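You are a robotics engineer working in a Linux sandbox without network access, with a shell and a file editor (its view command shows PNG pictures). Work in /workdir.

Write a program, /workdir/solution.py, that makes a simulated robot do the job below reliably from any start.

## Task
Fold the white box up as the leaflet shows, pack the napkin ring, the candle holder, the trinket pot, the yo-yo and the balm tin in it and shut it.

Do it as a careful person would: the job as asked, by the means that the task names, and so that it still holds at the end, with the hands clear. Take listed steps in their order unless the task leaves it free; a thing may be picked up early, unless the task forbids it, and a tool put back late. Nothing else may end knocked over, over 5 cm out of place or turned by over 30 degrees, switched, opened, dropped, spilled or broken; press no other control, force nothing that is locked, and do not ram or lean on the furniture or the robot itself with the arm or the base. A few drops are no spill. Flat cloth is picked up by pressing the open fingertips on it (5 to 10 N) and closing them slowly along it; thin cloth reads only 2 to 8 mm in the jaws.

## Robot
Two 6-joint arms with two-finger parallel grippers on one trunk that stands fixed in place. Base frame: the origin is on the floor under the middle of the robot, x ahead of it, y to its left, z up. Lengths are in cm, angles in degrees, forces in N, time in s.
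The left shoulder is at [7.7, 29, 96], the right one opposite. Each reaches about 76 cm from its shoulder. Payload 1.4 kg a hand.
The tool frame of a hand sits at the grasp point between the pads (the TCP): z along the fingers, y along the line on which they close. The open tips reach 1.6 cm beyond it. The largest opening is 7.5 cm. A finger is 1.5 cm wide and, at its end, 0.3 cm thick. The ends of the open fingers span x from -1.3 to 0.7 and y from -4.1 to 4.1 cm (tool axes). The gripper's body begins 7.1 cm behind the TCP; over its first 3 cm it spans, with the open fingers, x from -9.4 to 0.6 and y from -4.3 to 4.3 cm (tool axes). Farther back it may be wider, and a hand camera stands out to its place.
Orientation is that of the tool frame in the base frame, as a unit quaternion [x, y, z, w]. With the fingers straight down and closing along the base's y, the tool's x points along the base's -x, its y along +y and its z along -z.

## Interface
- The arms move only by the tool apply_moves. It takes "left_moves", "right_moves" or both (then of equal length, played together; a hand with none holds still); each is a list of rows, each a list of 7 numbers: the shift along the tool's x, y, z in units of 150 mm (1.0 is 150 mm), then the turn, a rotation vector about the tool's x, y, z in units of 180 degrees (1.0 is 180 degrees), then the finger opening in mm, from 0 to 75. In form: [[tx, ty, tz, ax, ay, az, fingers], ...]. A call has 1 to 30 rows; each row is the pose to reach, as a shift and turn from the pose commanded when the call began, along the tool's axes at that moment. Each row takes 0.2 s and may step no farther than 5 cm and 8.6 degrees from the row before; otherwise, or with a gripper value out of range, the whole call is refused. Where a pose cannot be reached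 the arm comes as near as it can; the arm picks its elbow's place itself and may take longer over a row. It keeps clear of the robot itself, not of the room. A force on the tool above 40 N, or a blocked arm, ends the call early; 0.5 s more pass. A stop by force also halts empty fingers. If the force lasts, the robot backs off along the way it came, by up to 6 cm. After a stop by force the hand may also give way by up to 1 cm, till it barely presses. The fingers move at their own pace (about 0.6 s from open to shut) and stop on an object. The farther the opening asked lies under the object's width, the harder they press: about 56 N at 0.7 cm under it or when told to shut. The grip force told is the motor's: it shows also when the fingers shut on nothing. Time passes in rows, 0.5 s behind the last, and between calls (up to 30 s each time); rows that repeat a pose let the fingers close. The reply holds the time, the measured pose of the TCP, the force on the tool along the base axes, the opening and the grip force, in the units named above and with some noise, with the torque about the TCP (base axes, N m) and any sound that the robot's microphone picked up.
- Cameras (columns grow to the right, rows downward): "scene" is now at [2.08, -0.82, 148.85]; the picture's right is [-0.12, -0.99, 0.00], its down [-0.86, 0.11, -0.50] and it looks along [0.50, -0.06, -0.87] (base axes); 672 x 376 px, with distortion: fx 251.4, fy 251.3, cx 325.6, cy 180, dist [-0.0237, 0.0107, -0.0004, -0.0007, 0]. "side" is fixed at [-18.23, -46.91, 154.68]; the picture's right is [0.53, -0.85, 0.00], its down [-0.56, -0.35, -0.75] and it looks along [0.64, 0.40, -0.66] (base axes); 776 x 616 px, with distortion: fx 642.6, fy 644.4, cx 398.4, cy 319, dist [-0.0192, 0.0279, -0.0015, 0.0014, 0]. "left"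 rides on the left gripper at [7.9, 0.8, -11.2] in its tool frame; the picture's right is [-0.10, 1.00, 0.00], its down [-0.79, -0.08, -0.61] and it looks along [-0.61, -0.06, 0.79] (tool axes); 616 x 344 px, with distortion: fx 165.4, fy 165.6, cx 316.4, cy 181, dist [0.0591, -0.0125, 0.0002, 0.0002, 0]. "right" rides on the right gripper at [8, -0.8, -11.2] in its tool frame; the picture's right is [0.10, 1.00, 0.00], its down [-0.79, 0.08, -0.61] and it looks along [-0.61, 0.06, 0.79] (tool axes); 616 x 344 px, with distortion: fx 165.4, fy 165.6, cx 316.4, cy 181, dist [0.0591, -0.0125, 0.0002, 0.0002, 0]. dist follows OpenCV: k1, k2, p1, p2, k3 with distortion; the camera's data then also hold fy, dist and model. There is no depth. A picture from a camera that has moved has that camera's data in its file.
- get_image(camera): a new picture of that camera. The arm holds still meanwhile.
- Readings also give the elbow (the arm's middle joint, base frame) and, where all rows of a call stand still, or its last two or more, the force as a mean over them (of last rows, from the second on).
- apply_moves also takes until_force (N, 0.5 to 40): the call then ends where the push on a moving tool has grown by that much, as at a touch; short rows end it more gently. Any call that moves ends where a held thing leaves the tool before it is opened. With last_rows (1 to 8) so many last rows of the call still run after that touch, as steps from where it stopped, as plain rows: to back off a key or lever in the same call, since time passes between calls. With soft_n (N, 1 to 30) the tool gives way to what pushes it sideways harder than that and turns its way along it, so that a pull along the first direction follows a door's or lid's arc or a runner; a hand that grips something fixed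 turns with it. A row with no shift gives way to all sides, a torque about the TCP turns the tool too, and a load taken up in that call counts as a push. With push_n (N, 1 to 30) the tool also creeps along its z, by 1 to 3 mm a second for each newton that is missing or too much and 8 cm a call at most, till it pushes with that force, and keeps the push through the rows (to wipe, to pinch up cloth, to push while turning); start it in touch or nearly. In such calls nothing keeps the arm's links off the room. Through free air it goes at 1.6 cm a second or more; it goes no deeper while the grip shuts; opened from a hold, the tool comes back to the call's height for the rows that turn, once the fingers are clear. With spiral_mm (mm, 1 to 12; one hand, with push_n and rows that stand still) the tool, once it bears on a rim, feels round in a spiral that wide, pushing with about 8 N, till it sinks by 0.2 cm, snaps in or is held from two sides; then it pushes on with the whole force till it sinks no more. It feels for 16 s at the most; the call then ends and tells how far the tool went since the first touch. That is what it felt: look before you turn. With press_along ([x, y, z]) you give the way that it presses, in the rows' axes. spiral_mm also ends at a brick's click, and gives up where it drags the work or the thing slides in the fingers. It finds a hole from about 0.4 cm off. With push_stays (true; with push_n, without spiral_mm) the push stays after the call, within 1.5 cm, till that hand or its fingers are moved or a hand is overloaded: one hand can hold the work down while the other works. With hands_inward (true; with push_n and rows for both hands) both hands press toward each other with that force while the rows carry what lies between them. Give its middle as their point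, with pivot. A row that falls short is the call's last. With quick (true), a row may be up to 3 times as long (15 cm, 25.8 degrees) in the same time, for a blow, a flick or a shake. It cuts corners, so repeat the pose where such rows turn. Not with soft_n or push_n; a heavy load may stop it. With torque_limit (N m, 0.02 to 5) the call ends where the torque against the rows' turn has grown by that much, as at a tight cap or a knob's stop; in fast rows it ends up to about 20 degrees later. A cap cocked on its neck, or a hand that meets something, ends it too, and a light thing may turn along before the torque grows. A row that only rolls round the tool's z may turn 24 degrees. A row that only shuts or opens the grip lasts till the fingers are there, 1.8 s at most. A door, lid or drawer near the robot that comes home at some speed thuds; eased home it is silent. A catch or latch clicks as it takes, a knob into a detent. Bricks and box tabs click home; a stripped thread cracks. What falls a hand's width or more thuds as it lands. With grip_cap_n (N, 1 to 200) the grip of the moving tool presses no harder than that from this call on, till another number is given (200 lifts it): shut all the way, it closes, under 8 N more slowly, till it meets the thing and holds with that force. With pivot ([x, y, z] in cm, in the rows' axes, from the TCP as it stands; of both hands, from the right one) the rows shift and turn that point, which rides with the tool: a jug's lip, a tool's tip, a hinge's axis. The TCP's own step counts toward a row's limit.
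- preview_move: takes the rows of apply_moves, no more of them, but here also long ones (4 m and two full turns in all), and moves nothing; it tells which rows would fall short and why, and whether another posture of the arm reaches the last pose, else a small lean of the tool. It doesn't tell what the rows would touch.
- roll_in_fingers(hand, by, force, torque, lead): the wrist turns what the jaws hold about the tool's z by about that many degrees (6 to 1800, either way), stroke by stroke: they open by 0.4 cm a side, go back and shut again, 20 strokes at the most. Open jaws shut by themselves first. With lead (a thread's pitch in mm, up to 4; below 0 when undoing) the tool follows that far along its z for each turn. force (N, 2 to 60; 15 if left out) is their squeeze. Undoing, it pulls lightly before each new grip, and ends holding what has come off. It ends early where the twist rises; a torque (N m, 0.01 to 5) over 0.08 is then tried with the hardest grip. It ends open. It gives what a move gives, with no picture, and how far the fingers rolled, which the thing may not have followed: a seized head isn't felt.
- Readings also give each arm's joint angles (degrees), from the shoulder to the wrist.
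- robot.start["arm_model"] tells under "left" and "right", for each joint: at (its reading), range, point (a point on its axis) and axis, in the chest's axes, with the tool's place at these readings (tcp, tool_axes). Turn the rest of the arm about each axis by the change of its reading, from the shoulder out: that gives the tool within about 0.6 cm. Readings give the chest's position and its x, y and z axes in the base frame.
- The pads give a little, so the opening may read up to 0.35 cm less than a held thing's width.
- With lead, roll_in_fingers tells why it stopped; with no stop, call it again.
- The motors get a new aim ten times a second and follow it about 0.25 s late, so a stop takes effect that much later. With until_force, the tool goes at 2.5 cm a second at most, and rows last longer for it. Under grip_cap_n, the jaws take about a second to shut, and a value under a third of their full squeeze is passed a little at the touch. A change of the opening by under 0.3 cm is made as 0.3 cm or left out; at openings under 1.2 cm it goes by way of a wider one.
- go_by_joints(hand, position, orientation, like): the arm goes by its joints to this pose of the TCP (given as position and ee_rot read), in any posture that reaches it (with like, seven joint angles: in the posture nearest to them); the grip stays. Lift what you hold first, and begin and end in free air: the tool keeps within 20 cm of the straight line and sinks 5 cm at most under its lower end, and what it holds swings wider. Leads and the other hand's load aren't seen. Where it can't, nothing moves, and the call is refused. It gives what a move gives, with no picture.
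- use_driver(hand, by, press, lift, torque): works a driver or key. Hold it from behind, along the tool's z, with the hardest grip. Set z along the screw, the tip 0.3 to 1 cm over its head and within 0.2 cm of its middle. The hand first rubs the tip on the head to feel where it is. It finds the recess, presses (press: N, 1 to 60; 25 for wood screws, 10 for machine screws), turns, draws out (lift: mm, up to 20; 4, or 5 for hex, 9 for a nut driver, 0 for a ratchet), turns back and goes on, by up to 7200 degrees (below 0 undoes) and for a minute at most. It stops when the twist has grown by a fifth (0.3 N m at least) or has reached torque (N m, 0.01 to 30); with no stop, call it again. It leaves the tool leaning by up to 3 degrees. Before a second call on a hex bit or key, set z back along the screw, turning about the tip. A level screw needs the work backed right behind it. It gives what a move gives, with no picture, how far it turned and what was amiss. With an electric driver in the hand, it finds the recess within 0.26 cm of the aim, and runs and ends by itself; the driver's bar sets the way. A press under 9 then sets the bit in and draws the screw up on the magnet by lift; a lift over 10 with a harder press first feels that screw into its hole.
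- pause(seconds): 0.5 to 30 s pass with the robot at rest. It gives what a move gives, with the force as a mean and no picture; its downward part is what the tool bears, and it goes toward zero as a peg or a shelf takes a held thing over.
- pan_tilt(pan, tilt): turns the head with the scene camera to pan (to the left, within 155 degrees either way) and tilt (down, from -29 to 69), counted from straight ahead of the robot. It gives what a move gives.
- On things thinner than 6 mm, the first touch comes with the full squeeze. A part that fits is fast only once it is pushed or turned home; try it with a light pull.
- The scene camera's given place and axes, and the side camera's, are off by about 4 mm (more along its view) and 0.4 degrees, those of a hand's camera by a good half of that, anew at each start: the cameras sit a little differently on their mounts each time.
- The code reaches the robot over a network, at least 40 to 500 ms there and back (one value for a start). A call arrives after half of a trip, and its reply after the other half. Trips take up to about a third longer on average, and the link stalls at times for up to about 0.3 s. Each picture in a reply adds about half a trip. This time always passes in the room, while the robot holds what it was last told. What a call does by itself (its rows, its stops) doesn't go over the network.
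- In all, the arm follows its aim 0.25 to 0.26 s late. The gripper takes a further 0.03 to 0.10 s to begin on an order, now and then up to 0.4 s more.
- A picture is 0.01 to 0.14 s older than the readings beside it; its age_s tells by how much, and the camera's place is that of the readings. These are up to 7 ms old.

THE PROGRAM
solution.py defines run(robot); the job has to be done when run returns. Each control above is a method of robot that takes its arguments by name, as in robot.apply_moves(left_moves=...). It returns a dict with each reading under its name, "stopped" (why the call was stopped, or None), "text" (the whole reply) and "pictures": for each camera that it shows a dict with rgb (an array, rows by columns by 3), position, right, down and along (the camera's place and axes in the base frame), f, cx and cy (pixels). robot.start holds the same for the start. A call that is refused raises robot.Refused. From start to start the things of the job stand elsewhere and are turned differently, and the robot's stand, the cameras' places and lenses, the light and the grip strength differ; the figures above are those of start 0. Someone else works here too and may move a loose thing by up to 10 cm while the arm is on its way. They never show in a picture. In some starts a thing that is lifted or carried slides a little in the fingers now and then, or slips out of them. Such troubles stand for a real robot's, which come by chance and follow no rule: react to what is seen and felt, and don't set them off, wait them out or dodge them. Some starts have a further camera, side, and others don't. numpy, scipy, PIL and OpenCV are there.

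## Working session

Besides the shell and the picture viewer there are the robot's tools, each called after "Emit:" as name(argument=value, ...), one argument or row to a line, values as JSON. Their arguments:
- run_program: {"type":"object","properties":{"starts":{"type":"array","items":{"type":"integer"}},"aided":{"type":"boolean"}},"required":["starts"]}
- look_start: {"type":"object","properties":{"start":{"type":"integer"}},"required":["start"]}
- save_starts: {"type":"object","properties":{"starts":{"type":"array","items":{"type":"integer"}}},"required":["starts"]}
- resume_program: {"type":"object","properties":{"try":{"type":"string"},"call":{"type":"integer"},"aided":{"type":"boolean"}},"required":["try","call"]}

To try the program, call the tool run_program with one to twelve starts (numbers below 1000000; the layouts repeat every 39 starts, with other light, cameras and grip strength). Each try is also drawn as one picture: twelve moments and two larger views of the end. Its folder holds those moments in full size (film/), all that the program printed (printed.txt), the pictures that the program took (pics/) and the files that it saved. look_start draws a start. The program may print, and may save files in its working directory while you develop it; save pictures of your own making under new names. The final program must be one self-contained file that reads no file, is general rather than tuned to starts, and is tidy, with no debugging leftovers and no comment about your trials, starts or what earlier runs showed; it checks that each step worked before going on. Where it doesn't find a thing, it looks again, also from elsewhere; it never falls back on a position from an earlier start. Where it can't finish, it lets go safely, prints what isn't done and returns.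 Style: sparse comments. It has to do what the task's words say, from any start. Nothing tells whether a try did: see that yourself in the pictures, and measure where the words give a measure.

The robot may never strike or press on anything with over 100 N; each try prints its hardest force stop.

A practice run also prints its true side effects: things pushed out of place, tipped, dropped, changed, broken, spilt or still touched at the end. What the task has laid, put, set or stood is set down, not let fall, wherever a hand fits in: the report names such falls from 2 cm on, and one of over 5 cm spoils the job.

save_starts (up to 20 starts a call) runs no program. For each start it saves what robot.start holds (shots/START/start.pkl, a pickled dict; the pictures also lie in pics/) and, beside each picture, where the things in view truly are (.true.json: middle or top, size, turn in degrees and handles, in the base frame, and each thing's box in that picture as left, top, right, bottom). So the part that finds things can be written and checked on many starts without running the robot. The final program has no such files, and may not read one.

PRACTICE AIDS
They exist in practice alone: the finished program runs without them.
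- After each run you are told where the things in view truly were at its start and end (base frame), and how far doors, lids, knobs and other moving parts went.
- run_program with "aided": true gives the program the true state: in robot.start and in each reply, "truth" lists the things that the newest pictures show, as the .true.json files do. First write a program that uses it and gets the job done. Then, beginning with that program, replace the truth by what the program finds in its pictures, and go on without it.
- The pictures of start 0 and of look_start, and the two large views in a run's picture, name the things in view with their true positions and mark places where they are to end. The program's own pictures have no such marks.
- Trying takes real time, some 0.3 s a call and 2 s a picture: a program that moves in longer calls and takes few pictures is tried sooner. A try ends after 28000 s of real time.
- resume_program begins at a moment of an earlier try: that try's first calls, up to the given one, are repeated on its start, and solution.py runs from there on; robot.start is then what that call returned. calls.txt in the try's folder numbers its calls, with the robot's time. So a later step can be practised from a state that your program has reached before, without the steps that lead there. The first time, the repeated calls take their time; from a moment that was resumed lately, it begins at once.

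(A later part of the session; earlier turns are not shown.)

```bash
cd /workdir && cat src/00_head.py src/10_kin.py src/20_box.py src/30_see.py
```

```text
"""Fold the white mailer box, pack five round things in it and shut it.

Lengths are in cm, angles in degrees, forces in N. The box's own frame has y from
the front wall to the lid; L and R in a panel's name mean its -x and +x side.
"""
import copy
import math

import cv2
import numpy as np
from scipy.ndimage import distance_transform_edt, map_coordinates
from scipy.optimize import least_squares
from scipy.spatial import ConvexHull
from scipy.spatial.transform import Rotation as Rot

X, Y, Z = np.eye(3)
TABLE = 74.


class Failed(Exception):
    """A step did not work."""


class Blocked(Failed):
    """An arm was stopped or could not get there."""


class Moved(Failed):
    """Something is no longer where it was."""


# ---------------------------------------------------------------- kinematics

SIDE = {'left': 1, 'right': -1}
LIMITS = np.array([[-148, 173], [-88, 118], [2, 175], [-88, 88], [2, 178], [-118, 118.]])
FLANGE = np.array([[0, 0, 1.], [0, 1, 0], [-1, 0, 0]])
TIP = Z * 1.6


def unit(v):
    return np.asarray(v, float) / np.linalg.norm(v)


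def cos_sin(degrees):
    return math.cos(math.radians(degrees)), math.sin(math.radians(degrees))


def rot(axis, degrees):
    x, y, z = axis
    c, s = cos_sin(degrees)
    K = np.array([[0, -z, y], [z, 0, -x], [-y, x, 0]])
    return np.eye(3) + s * K + (1 - c) * K @ K


def turned(vector):
    return Rot.from_rotvec(np.radians(vector)).as_matrix()


def turn_of(R):
    return np.degrees(Rot.from_matrix(R).as_rotvec())


def lean(azimuth, tilt=0.):
    """Fingers down, tipped toward azimuth with the camera on the low side; they close across it."""
    return rot(Z, azimuth) @ rot(Y, -tilt) @ np.diag([-1., 1, -1])


def roll(degrees, tilt=0.):
    """Fingers closing along y, their tips swung toward +y."""
    return rot(X, degrees) @ lean(0, tilt)


def chain(hand, q):
    """The TCP's pose, and each joint's place and axis."""
    s = SIDE[hand]
    A = rot(Z, -s * q[0])
    B, C, D = (A @ rot(Y, a) for a in (q[1], q[1] + q[2] - 90, q[1] + q[2] + q[3] - 90))
    E = D @ rot(Z, s * (q[4] - 90)) @ rot(X, -s * q[5])
    base = np.array([6, 30. * s, 96])
    joints = np.cumsum([base, A[:, 0] * 2, B[:, 2] * 26.4, C @ [24.5, 0, 6], D[:, 0] * 7.4, np.zeros(3)], 0)
    axes = np.array([-s * Z, A[:, 1], A[:, 1], A[:, 1], s * D[:, 2], -s * E[:, 0]])
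    return joints[5] + E @ [16.63, 0, -4.4], E @ FLANGE, joints, axes


def fk(hand, q):
    return chain(hand, q)[:2]


def ik(hand, p, R):
    s = SIDE[hand]
    w = p - R @ [4.4, 0, 16.63] - [6, 30 * s, 96]
    swing = math.atan2(w[1], w[0])
    M = rot(Z, -math.degrees(swing)) @ R @ FLANGE.T
    pitch = math.atan2(-M[2, 0], M[0, 0])
    r, z = math.hypot(w[0], w[1]) - 2 - 7.4 * math.cos(pitch), w[2] + 7.4 * math.sin(pitch)
    span = math.hypot(r, z)
    c = (26.4 ** 2 + span ** 2 - 24.5 ** 2 - 6 ** 2) / (2 * 26.4 * span)
    if abs(c) > 1:
        return None
    upper = math.atan2(r, z) - math.acos(c)
    fore = math.atan2(26.4 * math.cos(upper) - z, r - 26.4 * math.sin(upper)) + math.atan2(6, 24.5)
    yaw, spin = math.asin(np.clip(M[1, 0], -1, 1)), math.atan2(-M[1, 2], M[1, 1])
    return np.degrees([-s * swing, upper, fore - upper, pitch - fore, s * yaw, -s * spin]) + [0, 0, 90, 0, 90, 0]


def slack_in_joints(q):
    return -np.inf if q is None else min((q - LIMITS[:, 0]).min(), (LIMITS[:, 1] - q).min())


# ---------------------------------------------------------------- the box

CARD = .3


def build_panels():
    """name: parent, a point on the crease, the crease's axis, outline in the flat blank."""
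    def both(half):
        return half + [(-x, y) for x, y in half[::-1]]

    panels = {
        'floor': (None, (0, 0), X, both([(7.65, -7.9), (7.65, 7.9)])),
        'front': ('floor', (0, -7.9), -X, both([(7.75, -13.02), (7.75, -7.9)])),
        'rim': ('front', (0, -13.02), -X, both([(7.4, -13.69), (7.4, -13.02)])),
        'inner': ('rim', (0, -13.69), -X, both([(2.4, -18.75), (2.6, -19.03), (5.75, -19.03), (5.95, -18.75),
                                                (7.15, -18.75), (7.4, -13.69)])),
        'back': ('floor', (0, 7.9), X, both([(7.65, 7.9), (7.65, 13.02)])),
        'lid': ('back', (0, 13.02), X, both([(7.2, 13.02), (7.2, 27.8)])),
        'flap': ('lid', (0, 27.8), X, both([(6.85, 27.8), (5.6, 32.05)]))}
    for s, n in ((-1, 'L'), (1, 'R')):
        for name, parent, at, axis, outline in (
                ('side', 'floor', (s * 7.65, 0), -s * Y, [(7.65, -7.57), (12.77, -7.57), (12.77, 7.57), (7.65, 7.57)]),
                ('front ear', 'side ' + n, (0, -7.57), -X,
                 [(7.95, -13.65), (11.6, -13.65), (12.6, -11.7), (12.6, -7.57), (7.95, -7.57)]),
                ('back ear', 'side ' + n, (0, 7.57), X, [(7.95, 7.57), (12.6, 7.57), (12.6, 11.5), (11.6, 13.45), (7.95, 13.45)]),
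                ('wing', 'lid', (s * 7.2, 0), -s * Y,
                 [(7.2, 13.7), (8.3, 14.1), (9.6, 15.1), (10.7, 16.6), (11.5, 18.2), (11.5, 25.5), (7.2, 27.2)])):
            panels[f'{name} {n}'] = parent, at, axis, [(s * x, y) for x, y in outline][::s]
    return panels


PANELS = build_panels()
NAMES = list(PANELS)


class Box:
    def __init__(self):
        self.c, self.yaw, self.a = np.array([0, 0, TABLE]), 0., dict.fromkeys(PANELS, 0.)

    @property
    def B(self):
        return rot(Z, self.yaw)

    def at(self, x, y, z=0.):
        return self.c + self.B @ [x, y, z]

    def pose(self, x, y, z, R):
        return self.at(x, y, z), self.B @ R

    def local(self, p):
        return (p - self.c) @ self.B

    def frames(self, **angles):
        frames = {None: (self.B, self.c + Z * CARD / 2)}
        for name, (parent, at, axis, _) in PANELS.items():
            R, t = frames[parent]
            A, p = rot(axis, angles.get(name, self.a[name])), np.array([*at, 0.])
            frames[name] = R @ A, t + R @ (p - A @ p)
        return frames

    def on(self, name, x, y, z=0., **angles):
        """Where a point of the flat blank is once the creases are at these angles."""
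        R, t = self.frames(**angles)[name]
        return t + R @ [x, y, z]

    def distance(self, P, standing=False):
        """How far each point is from the card, or from the panels that don't lie flat."""
        frames, least = self.frames(), np.full(len(P), 99.)
        for name, walls in zip(PANELS, PANEL_WALLS):
            R, t = frames[name]
            if not standing or any(abs(self.a[hinge]) > 3 for hinge in lineage(name)):
                Q = (P - t) @ R
                least = np.minimum(least, np.hypot(np.maximum(0, (Q[:, :2] @ walls[:, :2].T + walls[:, 2]).max(1)), Q[:, 2]))
        return least - CARD / 2


# ---------------------------------------------------------------- seeing

def cuboid(*spans):
    return np.stack(np.meshgrid(*spans), -1).reshape(-1, 3)


def tube(a, b, r):
    d = unit(np.subtract(b, a))
    u = unit(np.cross(d, [.3, .5, .8]))
    turn = np.linspace(0, 2 * np.pi, 10, endpoint=False)[:, None]
    ring = r * (u * np.cos(turn) + np.cross(d, u) * np.sin(turn))
    return np.concatenate([ring + p for p in np.linspace(a, b, 6)])


FINGER = np.array([[x, y, 1.6 - h] for h in (0, .7, 1.4, 2.2, 3.2, 4.4, 5.7, 7.1, 8.7)
                   for x in np.linspace(.75, max(-9.2, -.7 - 1.2 * h), 2 + int(h)) for y in (0, min(2.8, .35 + .345 * h))])
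PLATFORM = cuboid(np.linspace(-10, 15.3, 6), np.linspace(-42, 42, 12), (83.5, 89))


def arm_parts(hand, q, shift, width):
    """Convex lumps that together cover an arm."""
    p, R, joints, axes = chain(hand, q)
    side = SIDE[hand]
    finger = FINGER + Y * width / 2
    tool = [finger, finger * [1, -1, 1], cuboid(np.linspace(-9.4, .8, 6), (-4.6, 0, 4.6), (-10.5, -7.1)),
            tube((-4.4, 0, -10), (-4.4, 0, -21), 3.6),
            cuboid((6.6, 10.2), (.8 * side - 1.8, .8 * side + 1.8), (-13.8, -10.2)),
            tube((-1, 0, -15), (8, .8 * side, -12.5), 1)]
    elbow = joints[2]
    bend = elbow + rot(Z, -side * q[0]) @ rot(Y, q[1] + q[2] - 90) @ [2, 0, 6]
    links = [tube(joints[1] - Z * 6, elbow, 3.8), tube(elbow * 1.4 - bend * .4, bend * 1.4 - elbow * .4, 4.8),
             tube(bend, joints[3], 3.6), tube(joints[3], joints[4], 3.6), tube(joints[4], joints[4] + side * axes[4] * 9, 3.3)]
    return [part @ R.T + p + shift for part in tool] + [part + shift for part in links]


class View:
    """A picture, its camera's pose and what the robot itself hides in it."""

    def __init__(self, picture, p, R, slack, parts=()):
        self.rgb = picture['rgb'].astype(np.float32)
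        self.p, self.R, self.slack = p, R, np.repeat(slack, 3)
        self.f = np.array([picture['f'], picture.get('fy', picture['f'])])
        self.centre = np.array([picture['cx'], picture['cy']])
        self.dist = np.array(picture.get('dist', np.zeros(5)), float)
        red, green, blue = np.moveaxis(cv2.blur(self.rgb, (5, 5)), 2, 0) + 1
        brown = (red > 1.35 * blue) & (red > 1.12 * green) & (red < 1.8 * green) & (red > 50)
        self.wood = np.median(self.rgb[brown], 0) if brown.sum() > 500 else np.array([130., 90, 62])
        # zero on wood, lit or shaded, and about one on lit card
        pale = self.rgb[..., 2] / self.wood[2] - self.rgb[..., 0] / self.wood[0]
        self.pale = cv2.GaussianBlur(pale, (0, 0), .7) / 1.4
        red, green, blue = np.moveaxis(np.log((self.rgb + 4) / (self.wood + 4)), 2, 0)
        self.tint = cv2.GaussianBlur(np.dstack([red - green, blue - green, green]).astype(np.float32), (0, 0), .6)
        self.hidden = np.zeros(pale.shape, np.uint8)
        for part in parts:
            uv, ok = self.project(part)
            if ok.sum() > 2:
                cv2.fillConvexPoly(self.hidden, cv2.convexHull(uv[ok].astype(np.int32)), 1)
        self.hidden = cv2.dilate(self.hidden, np.ones((7, 7), np.uint8))
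        self.hidden[:2] = self.hidden[-2:] = self.hidden[:, :2] = self.hidden[:, -2:] = 1

    def project(self, P):
        Q = (P - self.p) @ self.R
        xy = Q[..., :2] / np.maximum(Q[..., 2:], 1e-3)
        r = np.sum(xy ** 2, -1, keepdims=True)
        ok = (Q[..., 2] > 1) & (r[..., 0] < 12)
        k1, k2, p1, p2, k3 = self.dist
        r = np.minimum(r, 4.5)
        t = np.array([p2, p1])
        bent = xy * (1 + k1 * r + k2 * r ** 2 + k3 * r ** 3 + 2 * (xy @ t)[..., None]) + t * r
        return np.clip(bent * self.f + self.centre, -2000, 2000), ok

    def shows(self, P):
        uv, ok = self.project(P)
        h, w = self.hidden.shape
        i = np.clip(np.rint(uv), 0, [w - 1, h - 1]).astype(int)
        return uv, ok & (self.hidden[i[..., 1], i[..., 0]] == 0)

    def sample(self, uv, image=None):
        image = self.pale if image is None else image
        return map_coordinates(image, [uv[..., 1], uv[..., 0]], order=1, mode='nearest')

    def nudge(self, step):
        self.p = self.p + step[:3]
        self.R = turned(step[3:]) @ self.R

    def likeness(self, P, tint, spread):
        """How near the picture is to a tint at these points, and which of them it shows."""
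        uv, ok = self.shows(P)
        return self.sample(uv, np.exp(-np.sum(((self.tint - tint) / spread) ** 2, -1) / 2)), ok


def build_outline():
    """Points along all panel edges: panel, place, direction, and whether it is a crease."""
    rows, walls = [], np.zeros((len(PANELS), 10, 3))
    for k, (name, (parent, at, axis, poly)) in enumerate(PANELS.items()):
        poly = np.array(poly)
        hull = ConvexHull(poly).equations
        walls[k, :len(hull)] = hull
        for a, b in zip(poly, np.roll(poly, -1, 0)):
            length = np.linalg.norm(b - a)
            along = (b - a) / length
            for t in np.arange(.3, length - .25, .45):
                p = a + along * t
                on = lambda at, axis: abs((p - at) @ [axis[1], -axis[0]]) < .01
                crease = parent is not None and on(at, axis)
                if crease or not any(v[0] == name and on(v[1], v[2]) for v in PANELS.values()):
                    rows.append([k, *p, 0, *along, 0, crease])
    rows = np.array(rows)
    return rows[:, 0].astype(int), rows[:, 1:4], rows[:, 4:7], rows[:, 7] > 0, walls


EDGE_PANEL, EDGE_AT, EDGE_ALONG, EDGE_CREASE, PANEL_WALLS = build_outline()


def lineage(name):
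    return [] if name == 'floor' else [name] + lineage(PANELS[name][0])


MOVED_BY = np.array([[hinge in lineage(name) for hinge in NAMES] for name in NAMES])


def moved_by(hinges):
    return MOVED_BY[:, [NAMES.index(name) for name in hinges]].any(1)


def card_along(origin, P, Rs, ts):
    """How far along the rays through P each panel is met, with P at 1."""
    o = np.einsum('kij,ki->kj', Rs, origin - ts)
    d = np.einsum('kij,ni->nkj', Rs, P - origin)
    t = -o[:, 2] / np.where(abs(d[..., 2]) < 1e-9, 1e-9, d[..., 2])
    xy = o[:, :2] + t[..., None] * d[..., :2]
    within = (np.einsum('nkj,kej->nke', xy, PANEL_WALLS[..., :2]) + PANEL_WALLS[..., 2]).max(2) <= 1e-6
    return np.where(within & (t > 0), t, np.inf)


def edges_in_view(view, frames, only=None, masked=True):
    """Where the picture should step down from card: panel, point, pixel and outward normal."""
    Rs, ts = (np.array([frames[n][i] for n in NAMES]) for i in (0, 1))
    pick = np.ones(len(EDGE_PANEL), bool) if only is None else only[EDGE_PANEL]
    k, crease = EDGE_PANEL[pick], EDGE_CREASE[pick]
    mid = np.einsum('nij,nj->ni', Rs[k], EDGE_AT[pick]) + ts[k]
    along = np.einsum('nij,nj->ni', Rs[k], EDGE_ALONG[pick])
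    ray = mid - view.p
    depth = np.linalg.norm(ray, axis=1, keepdims=True)
    face = -Rs[k, :, 2] * np.sign(np.sum(Rs[k, :, 2] * ray, 1, keepdims=True))
    outward = np.cross(along, Rs[k, :, 2])
    across = np.cross(ray, along)
    across *= np.sign(np.sum(across * outward, 1, keepdims=True)) / (np.linalg.norm(across, axis=1, keepdims=True) + 1e-9)
    pixel = depth / view.f[0]
    P = mid + CARD / 2 * np.where(crease[:, None], across, face)
    inner = card_along(view.p, mid - across * pixel * 1.2, Rs, ts)
    outer = card_along(view.p, mid + across * (pixel * 2 + .15), Rs, ts).min(1)
    own = inner[np.arange(len(k)), k]
    bare = np.isinf(outer) & np.isfinite(own) & (inner.min(1) > np.where(np.isfinite(own), own, 0) - .35 / depth[:, 0])
    # against other card only a cut edge shows, as a dark strip
    strip = ~crease & (-np.sum(outward * ray, 1) > .5 * depth[:, 0]) & np.isfinite(outer) & (outer > 1 + 1 / depth[:, 0])
    strip &= inner.min(1) > 1 - .6 / depth[:, 0]
    k = np.r_[k[bare | strip & np.isfinite(own)], k[strip]]
    P, along, across = (np.r_[a[bare | strip & np.isfinite(own)], b[strip]]
                        for a, b in ((P, mid - CARD / 2 * face), (along, along), (across, -across)))
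    uv, ok = view.shows(P) if masked else view.project(P)
    n = (view.project(P + .05 * along)[0] - uv)[:, ::-1] * [1, -1]
    n *= np.sign(np.sum(n * (view.project(P + .05 * across)[0] - uv), 1, keepdims=True))
    n /= np.linalg.norm(n, axis=1, keepdims=True) + 1e-9
    return k[ok], P[ok], uv[ok], n[ok]


def nearest_steps(view, uv, n, reach):
    """Offset along each normal to the best step down, and its height."""
    s = np.arange(-reach - 2, reach + 2.01, .5)
    line = view.sample(uv[:, None] + s[:, None] * n[:, None])
    step, s = line[:, :-4] - line[:, 4:], s[2:-2]
    peak = (step[:, 1:-1] >= step[:, :-2]) & (step[:, 1:-1] > step[:, 2:])
    merit = np.where(peak, np.minimum(step[:, 1:-1], .35) * np.exp(-(s[1:-1] / reach) ** 2), 0)
    i, j = np.arange(len(uv)), merit.argmax(1) + 1
    a, b, c = step[i, j - 1], step[i, j], step[i, j + 1]
    return s[j] + .25 * np.clip((a - c) / np.minimum(a - 2 * b + c, -1e-6), -1, 1), b * (merit.max(1, initial=0) > 0)


def fit(views, box, play, reaches, only=None):
    """Move box, creases and cameras till the edges lie on the pictures.

    play: how unsure x, y, yaw and each crease are. Returns the share and count of
    matched edge points, and the information matrix.
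    """
    sure = np.concatenate([play] + [v.slack for v in views]) ** -2.
    total = np.zeros(len(sure))
    for reach in reaches:
        frames = box.frames()
        axes = np.array([frames[n][0] @ PANELS[n][2] for n in NAMES[1:]])
        pivots = np.array([box.on(n, *PANELS[n][1]) for n in NAMES[1:]])
        H, g, matched, expected = np.diag(sure), -sure * total, 0, 1
        for i, view in enumerate(views):
            k, P, uv, n = edges_in_view(view, frames, only)
            off, height = nearest_steps(view, uv, n, reach)
            D = np.stack([np.sum((view.project(P + .01 * e)[0] - uv) * n, 1) for e in (X, Y, Z)], 1) * 100
            J = np.zeros((len(P), len(sure)))
            J[:, :2], J[:, 2] = D[:, :2], np.radians(np.cross(P - box.c, D)[:, 2])
            J[:, 3:17] = np.radians(np.sum(np.cross(P[:, None] - pivots, D[:, None]) * axes, 2)) * MOVED_BY[k, 1:]
            J[:, 17 + 6 * i:23 + 6 * i] = -np.c_[D, np.radians(np.cross(P - view.p, D))]
            w = np.clip((height - .05) / .25, 0, 1) / (1 + (off / max(.5, reach / 3)) ** 2) / max(1, reach / 3) ** 2
            H, g = H + J.T * w @ J, g + J.T @ (w * off)
            matched += np.sum((abs(off) < 1.2) & (height > .07))
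            expected += len(P)
        step = np.linalg.solve(H, g)
        total += step
        box.c, box.yaw = box.c + [*step[:2], 0], box.yaw + step[2]
        for name, d in zip(NAMES[1:], step[3:17]):
            box.a[name] += d
        for view, d in zip(views, step[17:].reshape(-1, 6)):
            view.nudge(d)
    return matched / expected, matched, H


def scan(views, box, name, low, high, only):
    """The crease angle that the pictures support best, and that support."""
    angles = np.arange(low, high + 1, 2.)
    support = np.zeros(len(angles))
    for i, a in enumerate(angles):
        frames = box.frames(**{name: a})
        for view in views:
            _, _, uv, n = edges_in_view(view, frames, only)
            step = view.sample(uv - n) - view.sample(uv + n)
            support[i] += np.sum(np.clip(step / .2, -.3, 1) - .2)
    return angles[support.argmax()], support.max()


def search(view, box, centres, yaws, gap=3):
    """Try the box in many places of one picture and leave it in the best."""
    soft = np.clip(cv2.GaussianBlur(view.pale, (0, 0), gap / 3) / .35, 0, 1)
    best = -np.inf, box.c, box.yaw
    for box.yaw in yaws:
        _, P, _, n = edges_in_view(view, box.frames(), masked=False)
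        P, n = P[::len(P) // 80 + 1], n[::len(P) // 80 + 1] * gap
        uv, ok = view.shows(P + (centres - box.c)[:, None])
        score = np.mean((view.sample(uv - n, soft) - view.sample(uv + n, soft) - .15) * ok, 1)
        best = max(best, (score.max(), centres[score.argmax()], box.yaw), key=lambda b: b[0])
    score, box.c, box.yaw = best
    return score


def places(x, y, half_x, half_y, step):
    return cuboid(np.arange(x - half_x, x + half_x + .01, step), np.arange(y - half_y, y + half_y + .01, step), [TABLE])


def straighten(view, box):
    """The view from a camera of unknown error, turned till the box fits; also what fit returns."""
    soft = np.clip(cv2.GaussianBlur(view.pale, (0, 0), 2.5) / .35, 0, 1)
    turns = cuboid(np.arange(-12, 12.1, 1.5), np.arange(-12, 12.1, 1.5), np.arange(-9, 10, 3)) @ view.R.T
    _, P, uv, n = edges_in_view(view, box.frames(), masked=False)
    pick = np.flatnonzero((abs(uv - view.centre) < view.centre + 40).all(1))[::3]
    pivot = view.p + view.R[:, 1] * 8
    uv, ok = view.shows((P[pick] - pivot) @ turned(turns) + pivot)
    score = np.sum((view.sample(uv - 5 * n[pick], soft) - view.sample(uv + 5 * n[pick], soft) - .15) * ok, 1) / (ok.sum(1) + 20)
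    best = None
    for turn in [np.zeros(3), *turns[np.argsort(-score)[:24:2]]]:
        trial = copy.copy(view)
        trial.slack = np.repeat([1.5, 4.], 3)
        trial.nudge(np.r_[(turned(turn) - np.eye(3)) @ (view.p - pivot), turn])
        result = trial, *fit([trial], copy.deepcopy(box), np.r_[.01, .01, .01, np.full(14, .2)], [14, 11, 9, 6, 4, 3, 2, 2])
        if best is None or result[1] > best[1]:
            best = result
        if best[1] > .88:
            break
    return best
```

```bash
cd /workdir && cat src/35_room.py src/40_arm.py src/50_rig.py
```

```text
# name: radius, height, radius of the clearest rim, and rings of a tint (from, to, tint, spread)
THINGS = {
    'balm tin': (2.4, 1.9, 2.4, [(.8, 2., (-.06, -.62, .45), (.1, .22, .5))]),
    'yo-yo': (2.5, 2.1, 2.45, [(.8, 2., (.72, .02, -.52), (.2, .12, .45))]),
    'candle holder': (2.7, 2.1, 1.85, [(.5, 1.4, (-.23, .21, .7), (.07, .07, .45)), (2.15, 2.5, (-.04, -.08, .25), (.08, .1, .45))]),
    'napkin ring': (2.3, 2., 2.3, [(1.7, 2.05, (-.17, .12, .6), (.07, .07, .4)), (.3, 1., (-.05, .03, -.3), (.15, .12, .4))]),
    'trinket pot': (2.2, 2.2, 2.2, [(.7, 1.7, (.05, .14, -.4), (.07, .07, .35))])}
LEAFLET_LEAN = .42


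def circle(degrees):
    return np.stack([np.cos(np.radians(degrees)), np.sin(np.radians(degrees)), 0 * degrees], -1)


def spot(view, name, feet):
    """Which of these places a thing most likely stands on, and how well it matches."""
    _, height, rim, rings = THINGS[name]
    score = np.ones(len(feet))
    for low, high, tint, spread in rings:
        ring = (np.linspace(low, high, 3)[:, None, None] * circle(np.arange(0, 360, 30.))).reshape(-1, 3)
        like, ok = view.likeness(feet[:, None] + Z * height + ring, tint, spread)
        score = np.minimum(score, np.sum(like * ok, 1) / np.maximum(ok.sum(1), .7 * len(ring)))
    foot = feet[score.argmax()]
    # the far half of the top's rim is the only edge that the thing's own side does not blur
    away = foot - view.p
    arc = circle(np.degrees(np.arctan2(away[1], away[0])) + np.arange(-100, 101, 8.))
    gap = max(.15, 1.1 * np.linalg.norm(away) / view.f[0])
    near = foot + cuboid(np.arange(-1.2, 1.21, .08), np.arange(-1.2, 1.21, .08), [0.])
    (inside, ok), (outside, ok_too) = (view.shows(near[:, None] + Z * height + arc * r) for r in (rim - gap, rim + gap))
    step = np.stack([view.sample(inside, plane) - view.sample(outside, plane) for plane in np.moveaxis(view.tint, 2, 0)], -1)
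    way = unit(np.multiply(rings[0][2], [1, 1, .15]))
    edge = np.sum(np.sqrt(np.clip(step @ way, 0, .6)) * ok * ok_too, 1)
    return near[edge.argmax()] if (ok & ok_too).mean() > .6 else foot, score.max()


class Room:
    """Where there is bare table, and how far the leaflet lets a hand go."""

    def __init__(self, view, box):
        self.xs, self.ys = np.arange(10, 90, .5), np.arange(-55, 60, .5)
        grid = np.stack(np.meshgrid(self.xs, self.ys, [TABLE], indexing='ij'), -1)[:, :, 0]
        like, ok = view.likeness(grid, (0, 0, 0), (.1, .1, .9))
        blank = box.distance(grid.reshape(-1, 3)).reshape(like.shape) < 1
        disc = cv2.getStructuringElement(cv2.MORPH_ELLIPSE, (19, 19))
        top = cv2.morphologyEx(((like > .4) & ok | blank).astype(np.uint8), cv2.MORPH_OPEN, np.ones((5, 5), np.uint8))
        top = cv2.morphologyEx(cv2.morphologyEx(top, cv2.MORPH_CLOSE, disc), cv2.MORPH_OPEN, disc)
        labels = cv2.connectedComponents(top)[1]
        top = labels == labels[self.cell(box.c)]
        self.inland = distance_transform_edt(top) / 2
        beyond = ~top & ok & (self.xs[:, None] > 42)
        self.far = np.where(top.any(0) & beyond.any(0), self.xs[beyond.argmax(0)], 90)
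        self.right = self.ys[np.argmax(top.sum(0) > 60)]
        self.far[self.ys < self.right + 4] = 90
        near_top = (distance_transform_edt(~top) < 8) & (self.xs[:, None] < self.far - 1) & (self.ys < 40)
        self.feet = grid[near_top]

    def cell(self, P):
        return tuple(np.clip(np.rint((P[..., k] - axis[0]) * 2).astype(int), 0, len(axis) - 1) for k, axis in enumerate((self.xs, self.ys)))

    def to_leaflet(self, P):
        aside = np.arange(-6, 7)
        ahead = self.far[self.cell(P[:, None] + aside[:, None] * Y)[1]] + (P[:, 2:] - TABLE) * LEAFLET_LEAN - P[:, :1]
        return np.maximum(.9 * ahead, abs(aside)).min()

    def gap(self, parts):
        """The least distance of an arm from leaflet, platform and table; the fingers may touch the table."""
        hand = np.concatenate(parts[:6])
        platform = np.maximum(0, np.c_[hand[:, 0] - 17.3, abs(hand[:, 1]) - 45.5, abs(hand[:, 2] - 86.5) - 3])
        return min(self.to_leaflet(np.concatenate(parts[:6] + parts[8:])), np.linalg.norm(platform, axis=1).min(),
                   np.concatenate(parts[2:6])[:, 2].min() - TABLE + 1)


# ---------------------------------------------------------------- the arms

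LAG = np.array([.05, .22, .22, .5, .4, .4])         # degrees that friction holds a joint back
STIFFNESS = np.array([350, 350, 350, 35, 20, 20.])  # N m per radian


class Arm:
    """Poses are those of the point midway between the fingertips, with the arm's errors taken out."""

    def __init__(self, rig, hand):
        self.rig, self.hand = rig, hand
        self.error = np.zeros(15)  # joint offsets, base shift, camera mount
        self.grip = min(75., 10 * self.width)
        self.contact = TIP
        self.restart()
        self.adrift = False

    def restart(self):
        self.q = self.sent = self.read()
        self.aim, self.row = self.pose(), np.r_[self.q, self.grip]
        self.lead, self.trim, self.force = np.zeros(6), np.zeros(6), np.zeros(3)

    @property
    def width(self):
        return self.rig.last[self.hand + '_width']

    def read(self):
        last = self.rig.last
        return ik(self.hand, np.array(last[self.hand + '_position']), Rot.from_quat(last[self.hand + '_ee_rot']).as_matrix())

    def pose(self, q=None):
        p, R = fk(self.hand, (self.read() if q is None else q) + self.error[:6])
        return p + R @ TIP + self.error[6:9], R

    def joints(self, p, R):
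        q = ik(self.hand, p - R @ TIP - self.error[6:9], R)
        return None if q is None else q - self.error[:6]

    def parts(self, q=None, width=None):
        q = self.read() if q is None else q
        return arm_parts(self.hand, q + self.error[:6], self.error[6:9], self.width if width is None else width)

    def wind_up(self, q, force):
        """How far the soft joints must be sent past q for the contact point to push with force."""
        p, R, joints, axes = chain(self.hand, q)
        return np.degrees(np.sum(axes * np.cross(p + R @ self.contact - joints, force), 1) / 100 / STIFFNESS)

    def plan(self, *way, step=3., turn=7., hold=0, force=None, grip=None):
        """Rows through the poses (place, axes and perhaps a grip), ending with force and hold rows at rest."""
        stops, (p, R), grip = [], self.aim, self.grip if grip is None else grip
        for goal, axes, *new_grip in way:
            grip, swing = new_grip[0] if new_grip else grip, turn_of(R.T @ axes)
            n = math.ceil(max(1, np.linalg.norm(goal - p) / step, np.linalg.norm(swing) / turn))
            stops += [(self.joints(p + (goal - p) * t, R @ turned(swing * t)), grip) for t in np.arange(1, n + 1) / n]
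            p, R = goal, axes
        if min((slack_in_joints(q) for q, _ in stops), default=0) < 0:
            raise Blocked(f'the {self.hand} arm cannot reach {np.round(p)}')
        stops += [(stops[-1][0] if stops else self.q, grip)] * hold
        old, new, rows = self.force, self.force if force is None else np.array(force, float), []
        for k, (q, g) in enumerate(stops):
            self.lead, self.q = np.clip(self.lead + (q - self.q) * 3, -LAG, LAG), q
            push = old + (new - old) * min(1, (k + 1) / max(1, len(stops) - hold / 2))
            rows.append(np.r_[q + self.lead + self.trim + self.wind_up(q, push), g, q])
        self.aim, self.force, self.grip = (p, R), new, grip
        return rows

    def move(self, *way, cap=None, **how):
        self.rig.play({self: self.plan(*way, **how)}, cap)

    def to(self, p, **how):
        self.move((p, self.aim[1]), **how)

    def true_up(self):
        """Make up for what the arm trails its aim by in free air."""
        self.trim = self.trim + np.clip(self.q - self.read(), -3, 3) * np.repeat([.6, .3], 3)

    def press(self, force, hold=3):
        self.move(force=-Z * force, hold=hold)

    def swing(self, p, R, **how):
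        """Through free air, by the joints where the straight way is out of their range."""
        self.trim, self.contact = np.zeros(6), TIP
        self.recover()
        try:
            self.move((p, R), **how)
        except Blocked:
            goal = self.joints(p, R)
            if self.adrift or slack_in_joints(goal) < 0:
                raise
            self.move(*(self.pose(q) for q in np.linspace(self.q, goal, 13)[1:]), **how)

    def recover(self):
        """After a stop the robot's own idea of the commanded pose is only roughly known: set it anew."""
        if self.adrift:
            p, R = fk(self.hand, self.sent)
            try:
                self.rig.call('go_by_joints', hand=self.hand, position=p.tolist(), orientation=Rot.from_matrix(R).as_quat().tolist(),
                              like=self.rig.last[self.hand + '_joint angles'])
            except self.rig.robot.Refused as why:
                log('refused', why)  #D
                return
            self.adrift = False


def row_between(hand, q0, q1):
    (p0, R0), (p1, R1) = fk(hand, q0), fk(hand, q1)
    return np.r_[(p1 - p0) @ R0 / 15, turn_of(R0.T @ R1) / 180]


class Rig:
    """The robot with both arms and its cameras, and what it knows of the box."""

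    def __init__(self, robot):
        self.robot, self.last, self.heard = robot, robot.start, ''
        self.left, self.right = self.arms = Arm(self, 'left'), Arm(self, 'right')
        self.box = Box()
        self.head_error, self.sightings, self.box_places = np.zeros(6), [], []

    def call(self, name, **arguments):
        self.last = getattr(self.robot, name)(**arguments)
        self.heard += str(self.last.get('heard') or '')

    def play(self, plans, cap=None):
        """Run both arms' rows together, in calls and steps that the robot accepts."""
        while any(plans.values()):
            count = max(map(len, plans.values()))
            plans = {arm: rows + (rows or [arm.row])[-1:] * (count - len(rows)) for arm, rows in plans.items()}
            chunk, done = {arm: [] for arm in plans}, []
            while len(done) < 30 and (not done or done[-1] < count):
                k = done[-1] if done else 0
                ends = {arm: (chunk[arm][-1][:6] if done else arm.sent, rows[k]) for arm, rows in plans.items()}
                strides = [abs(row_between(arm.hand, q, row[:6])) for arm, (q, row) in ends.items()]
                n = math.ceil(max(1, *(max(np.linalg.norm(s[:3]) * 15 / 4.6, np.linalg.norm(s[3:]) * 180 / 8.1) for s in strides)))
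                for arm, (q, row) in ends.items():
                    chunk[arm].append(np.r_[q + (row[:6] - q) / n, row[6:]])
                done.append(k + (n == 1))
            moves = {arm.hand + '_moves': [[*row_between(arm.hand, arm.sent, row[:6]).tolist(), float(row[6])] for row in rows]
                     for arm, rows in chunk.items()}
            DEV.chunk = {arm.hand: rows for arm, rows in chunk.items()}  #D
            self.call('apply_moves', **moves, **({} if cap is None else {'grip_cap_n': cap}))
            for arm, rows in chunk.items():
                arm.sent, arm.row = rows[-1][:6], rows[-1]
            why, cap = self.last['stopped'] or next((key for key in self.last if 'out of reach' in key), ''), None
            if why:
                log('  !!', why, *[v for k, v in self.last.items() if 'out of reach' in k])  #D
                for arm in self.arms:
                    arm.sent, arm.adrift = arm.read(), True
                if 'left the tool' not in why:
                    for arm in self.arms:
                        arm.restart()
                    raise Blocked(why)
                # card that springs out of the jaws ends a call as well; go on from that row
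                k = done[min(len(done), max(2, int(why.split('row ')[1].split()[0]))) - 2]
                plans = {arm: plans.get(arm, [])[k:] or [arm.row] for arm in self.arms}
            else:
                plans = {arm: rows[done[-1]:] for arm, rows in plans.items()}

    def camera_pose(self, camera, q, p, R, error):
        """Where a camera truly is that the robot believes to be at p, R."""
        if camera == 'scene':
            return p + error[:3], turned(error[3:]) @ R
        (p0, R0), (p1, R1) = fk(camera, q), fk(camera, q + error[:6])
        return p1 + error[6:9] + R1 @ ((p - p0) @ R0 + error[9:12]), R1 @ turned(error[12:]) @ R0.T @ R

    def view(self, camera):
        picture = self.robot.get_image(camera=camera)['pictures'][camera]
        arm = getattr(self, camera, None)
        u, _, v = np.linalg.svd(np.array([picture[k] for k in ('right', 'down', 'along')]).T)
        told = camera, arm and arm.read(), np.array(picture['position']), u @ v
        p, R = self.camera_pose(*told, arm.error if arm else self.head_error)
        parts = [PLATFORM] + [part for a in self.arms for k, part in enumerate(a.parts()) if a is not arm or k < 4]
        view = View(picture, p, R, (.07, .12) if arm else (.03, .02), parts)
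        view.told = told
        DEV.keep(picture, view, parts)  #D
        return view

    def sight(self, view):
        """Note where this camera is as seen from the flat blank."""
        view, share, count, H = straighten(view, self.box)
        log('  sight', view.told[0], round(share, 2), count, np.sqrt(np.diag(np.linalg.inv(H))[17:]))  #D
        if share < .85 or count < 70:
            return False
        spread = np.linalg.inv(H)[17:, 17:] + np.diag(np.repeat([.06, .12] if view.told[0] != 'scene' else [.01, .01], 3) ** 2)
        self.sightings.append((view.told, self.box.local(view.p), self.box.B.T @ view.R,
                               np.linalg.cholesky(np.linalg.inv(spread)).T, len(self.box_places) - 1))
        self.calibrate()
        return True

    def calibrate(self):
        """Find the errors of arms and cameras that explain all sightings of the blank."""
        def misfit(x):
            errors, rows = {'left': x[:15], 'right': x[15:30], 'scene': x[30:36]}, [x[:36] / usual]
            for told, p, R, weight, k in self.sightings:
                *centre, yaw = x[36 + 3 * k:39 + 3 * k]
                B, (p1, R1) = rot(Z, yaw), self.camera_pose(*told, errors[told[0]])
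                rows.append(weight @ np.r_[B @ p + [*centre, TABLE] - p1, turn_of(B @ R @ R1.T)])
            return np.concatenate(rows + [(x[36:] - start[36:]) / 20])

        usual = np.r_[np.tile(np.repeat([1.5, 3, .25, .2, .25], 3), 2), np.repeat([.5, .4], 3)]
        start = np.concatenate([self.left.error, self.right.error, self.head_error, *self.box_places])
        x = least_squares(misfit, start, loss='soft_l1', f_scale=2, max_nfev=6).x
        log('     misfit before', misfit(start)[36:][6 * len(self.sightings) - 6:][:6], 'rms', np.sqrt(np.mean(misfit(x)[36:] ** 2)).round(2))  #D
        self.left.error, self.right.error, self.head_error = x[:15], x[15:30], x[30:36]
        self.box_places = list(x[36:].reshape(-1, 3))
        self.box.c[:2], self.box.yaw = x[-3:-1], x[-1]
        for arm in self.arms:
            arm.aim = arm.pose(arm.q)

    def find_box(self, view, area, yaws):
        """Look for the box all over an area; true if one of the best places fits."""
        tries = []
        for yaw in yaws:
            box = copy.deepcopy(self.box)
            tries.append((search(view, box, area, [yaw]), box))
        fits = []
        for _, box in sorted(tries, key=lambda t: -t[0])[:6]:
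            share, count, _ = fit([copy.copy(view)], box, np.r_[2, 2, 5, self.crease_play()], [6, 5, 3, 2, 2])
            fits.append((share * min(1, count / 60), box))
        share, box = max(fits, key=lambda t: t[0])
        log('  find', round(share, 2), box.c, round(box.yaw, 1))  #D
        if share > .65:
            self.box.c, self.box.yaw = box.c, (box.yaw + 180) % 360 - 180
        return share > .65

    def crease_play(self):
        return [2. if abs(self.box.a[name]) > 3 else .2 for name in NAMES[1:]]

    def look(self, *cameras, loose=None):
        """Bring the box's place up to date, and measure the loose creases, each within its range."""
        loose = loose or {}
        views = [self.view(camera) for camera in cameras]
        for attempt in range(3):
            box, seen = copy.deepcopy(self.box), [copy.copy(view) for view in views]
            share, count, H = fit(seen, box, np.r_[1, 1, 2, self.crease_play()], [8, 5, 3, 2], ~moved_by(loose))
            if share > .6 and count > 30 and (np.diag(np.linalg.inv(H))[:3] < [.02, .02, .3]).all():
                break
            log('  poor look', cameras, round(share, 2), count, np.diag(np.linalg.inv(H))[:3])  #D
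            if 'scene' not in cameras:
                cameras, views = ('scene', *cameras), [self.view('scene')] + views
            elif not self.find_box(views[cameras.index('scene')], places(*self.box.c[:2], 13, 13, 1), self.box.yaw + np.arange(-42, 43, 6)):
                raise Failed('I cannot see the box')
        else:
            raise Failed('I cannot see the box')
        for k, (name, span) in enumerate(loose.items()):
            box.a[name], support = scan(seen, box, name, *span, moved_by([name]) & ~moved_by(list(loose)[k + 1:]))
            log(f'     scan {name} {box.a[name]:.0f} support {support:.0f}')  #D
        if loose:
            fit(seen, box, np.r_[.2, .2, .5, [2. if abs(box.a[name]) > 3 or name in loose else .2 for name in NAMES[1:]]], [2, 2])
        moved = np.linalg.norm(box.c - self.box.c) + abs(box.yaw - self.box.yaw) / 4
        self.box.c, self.box.yaw = box.c, box.yaw
        self.box.a.update({name: box.a[name] for name in loose})
        DEV.looked(cameras, share, count, moved, loose)  #D
        return moved
```

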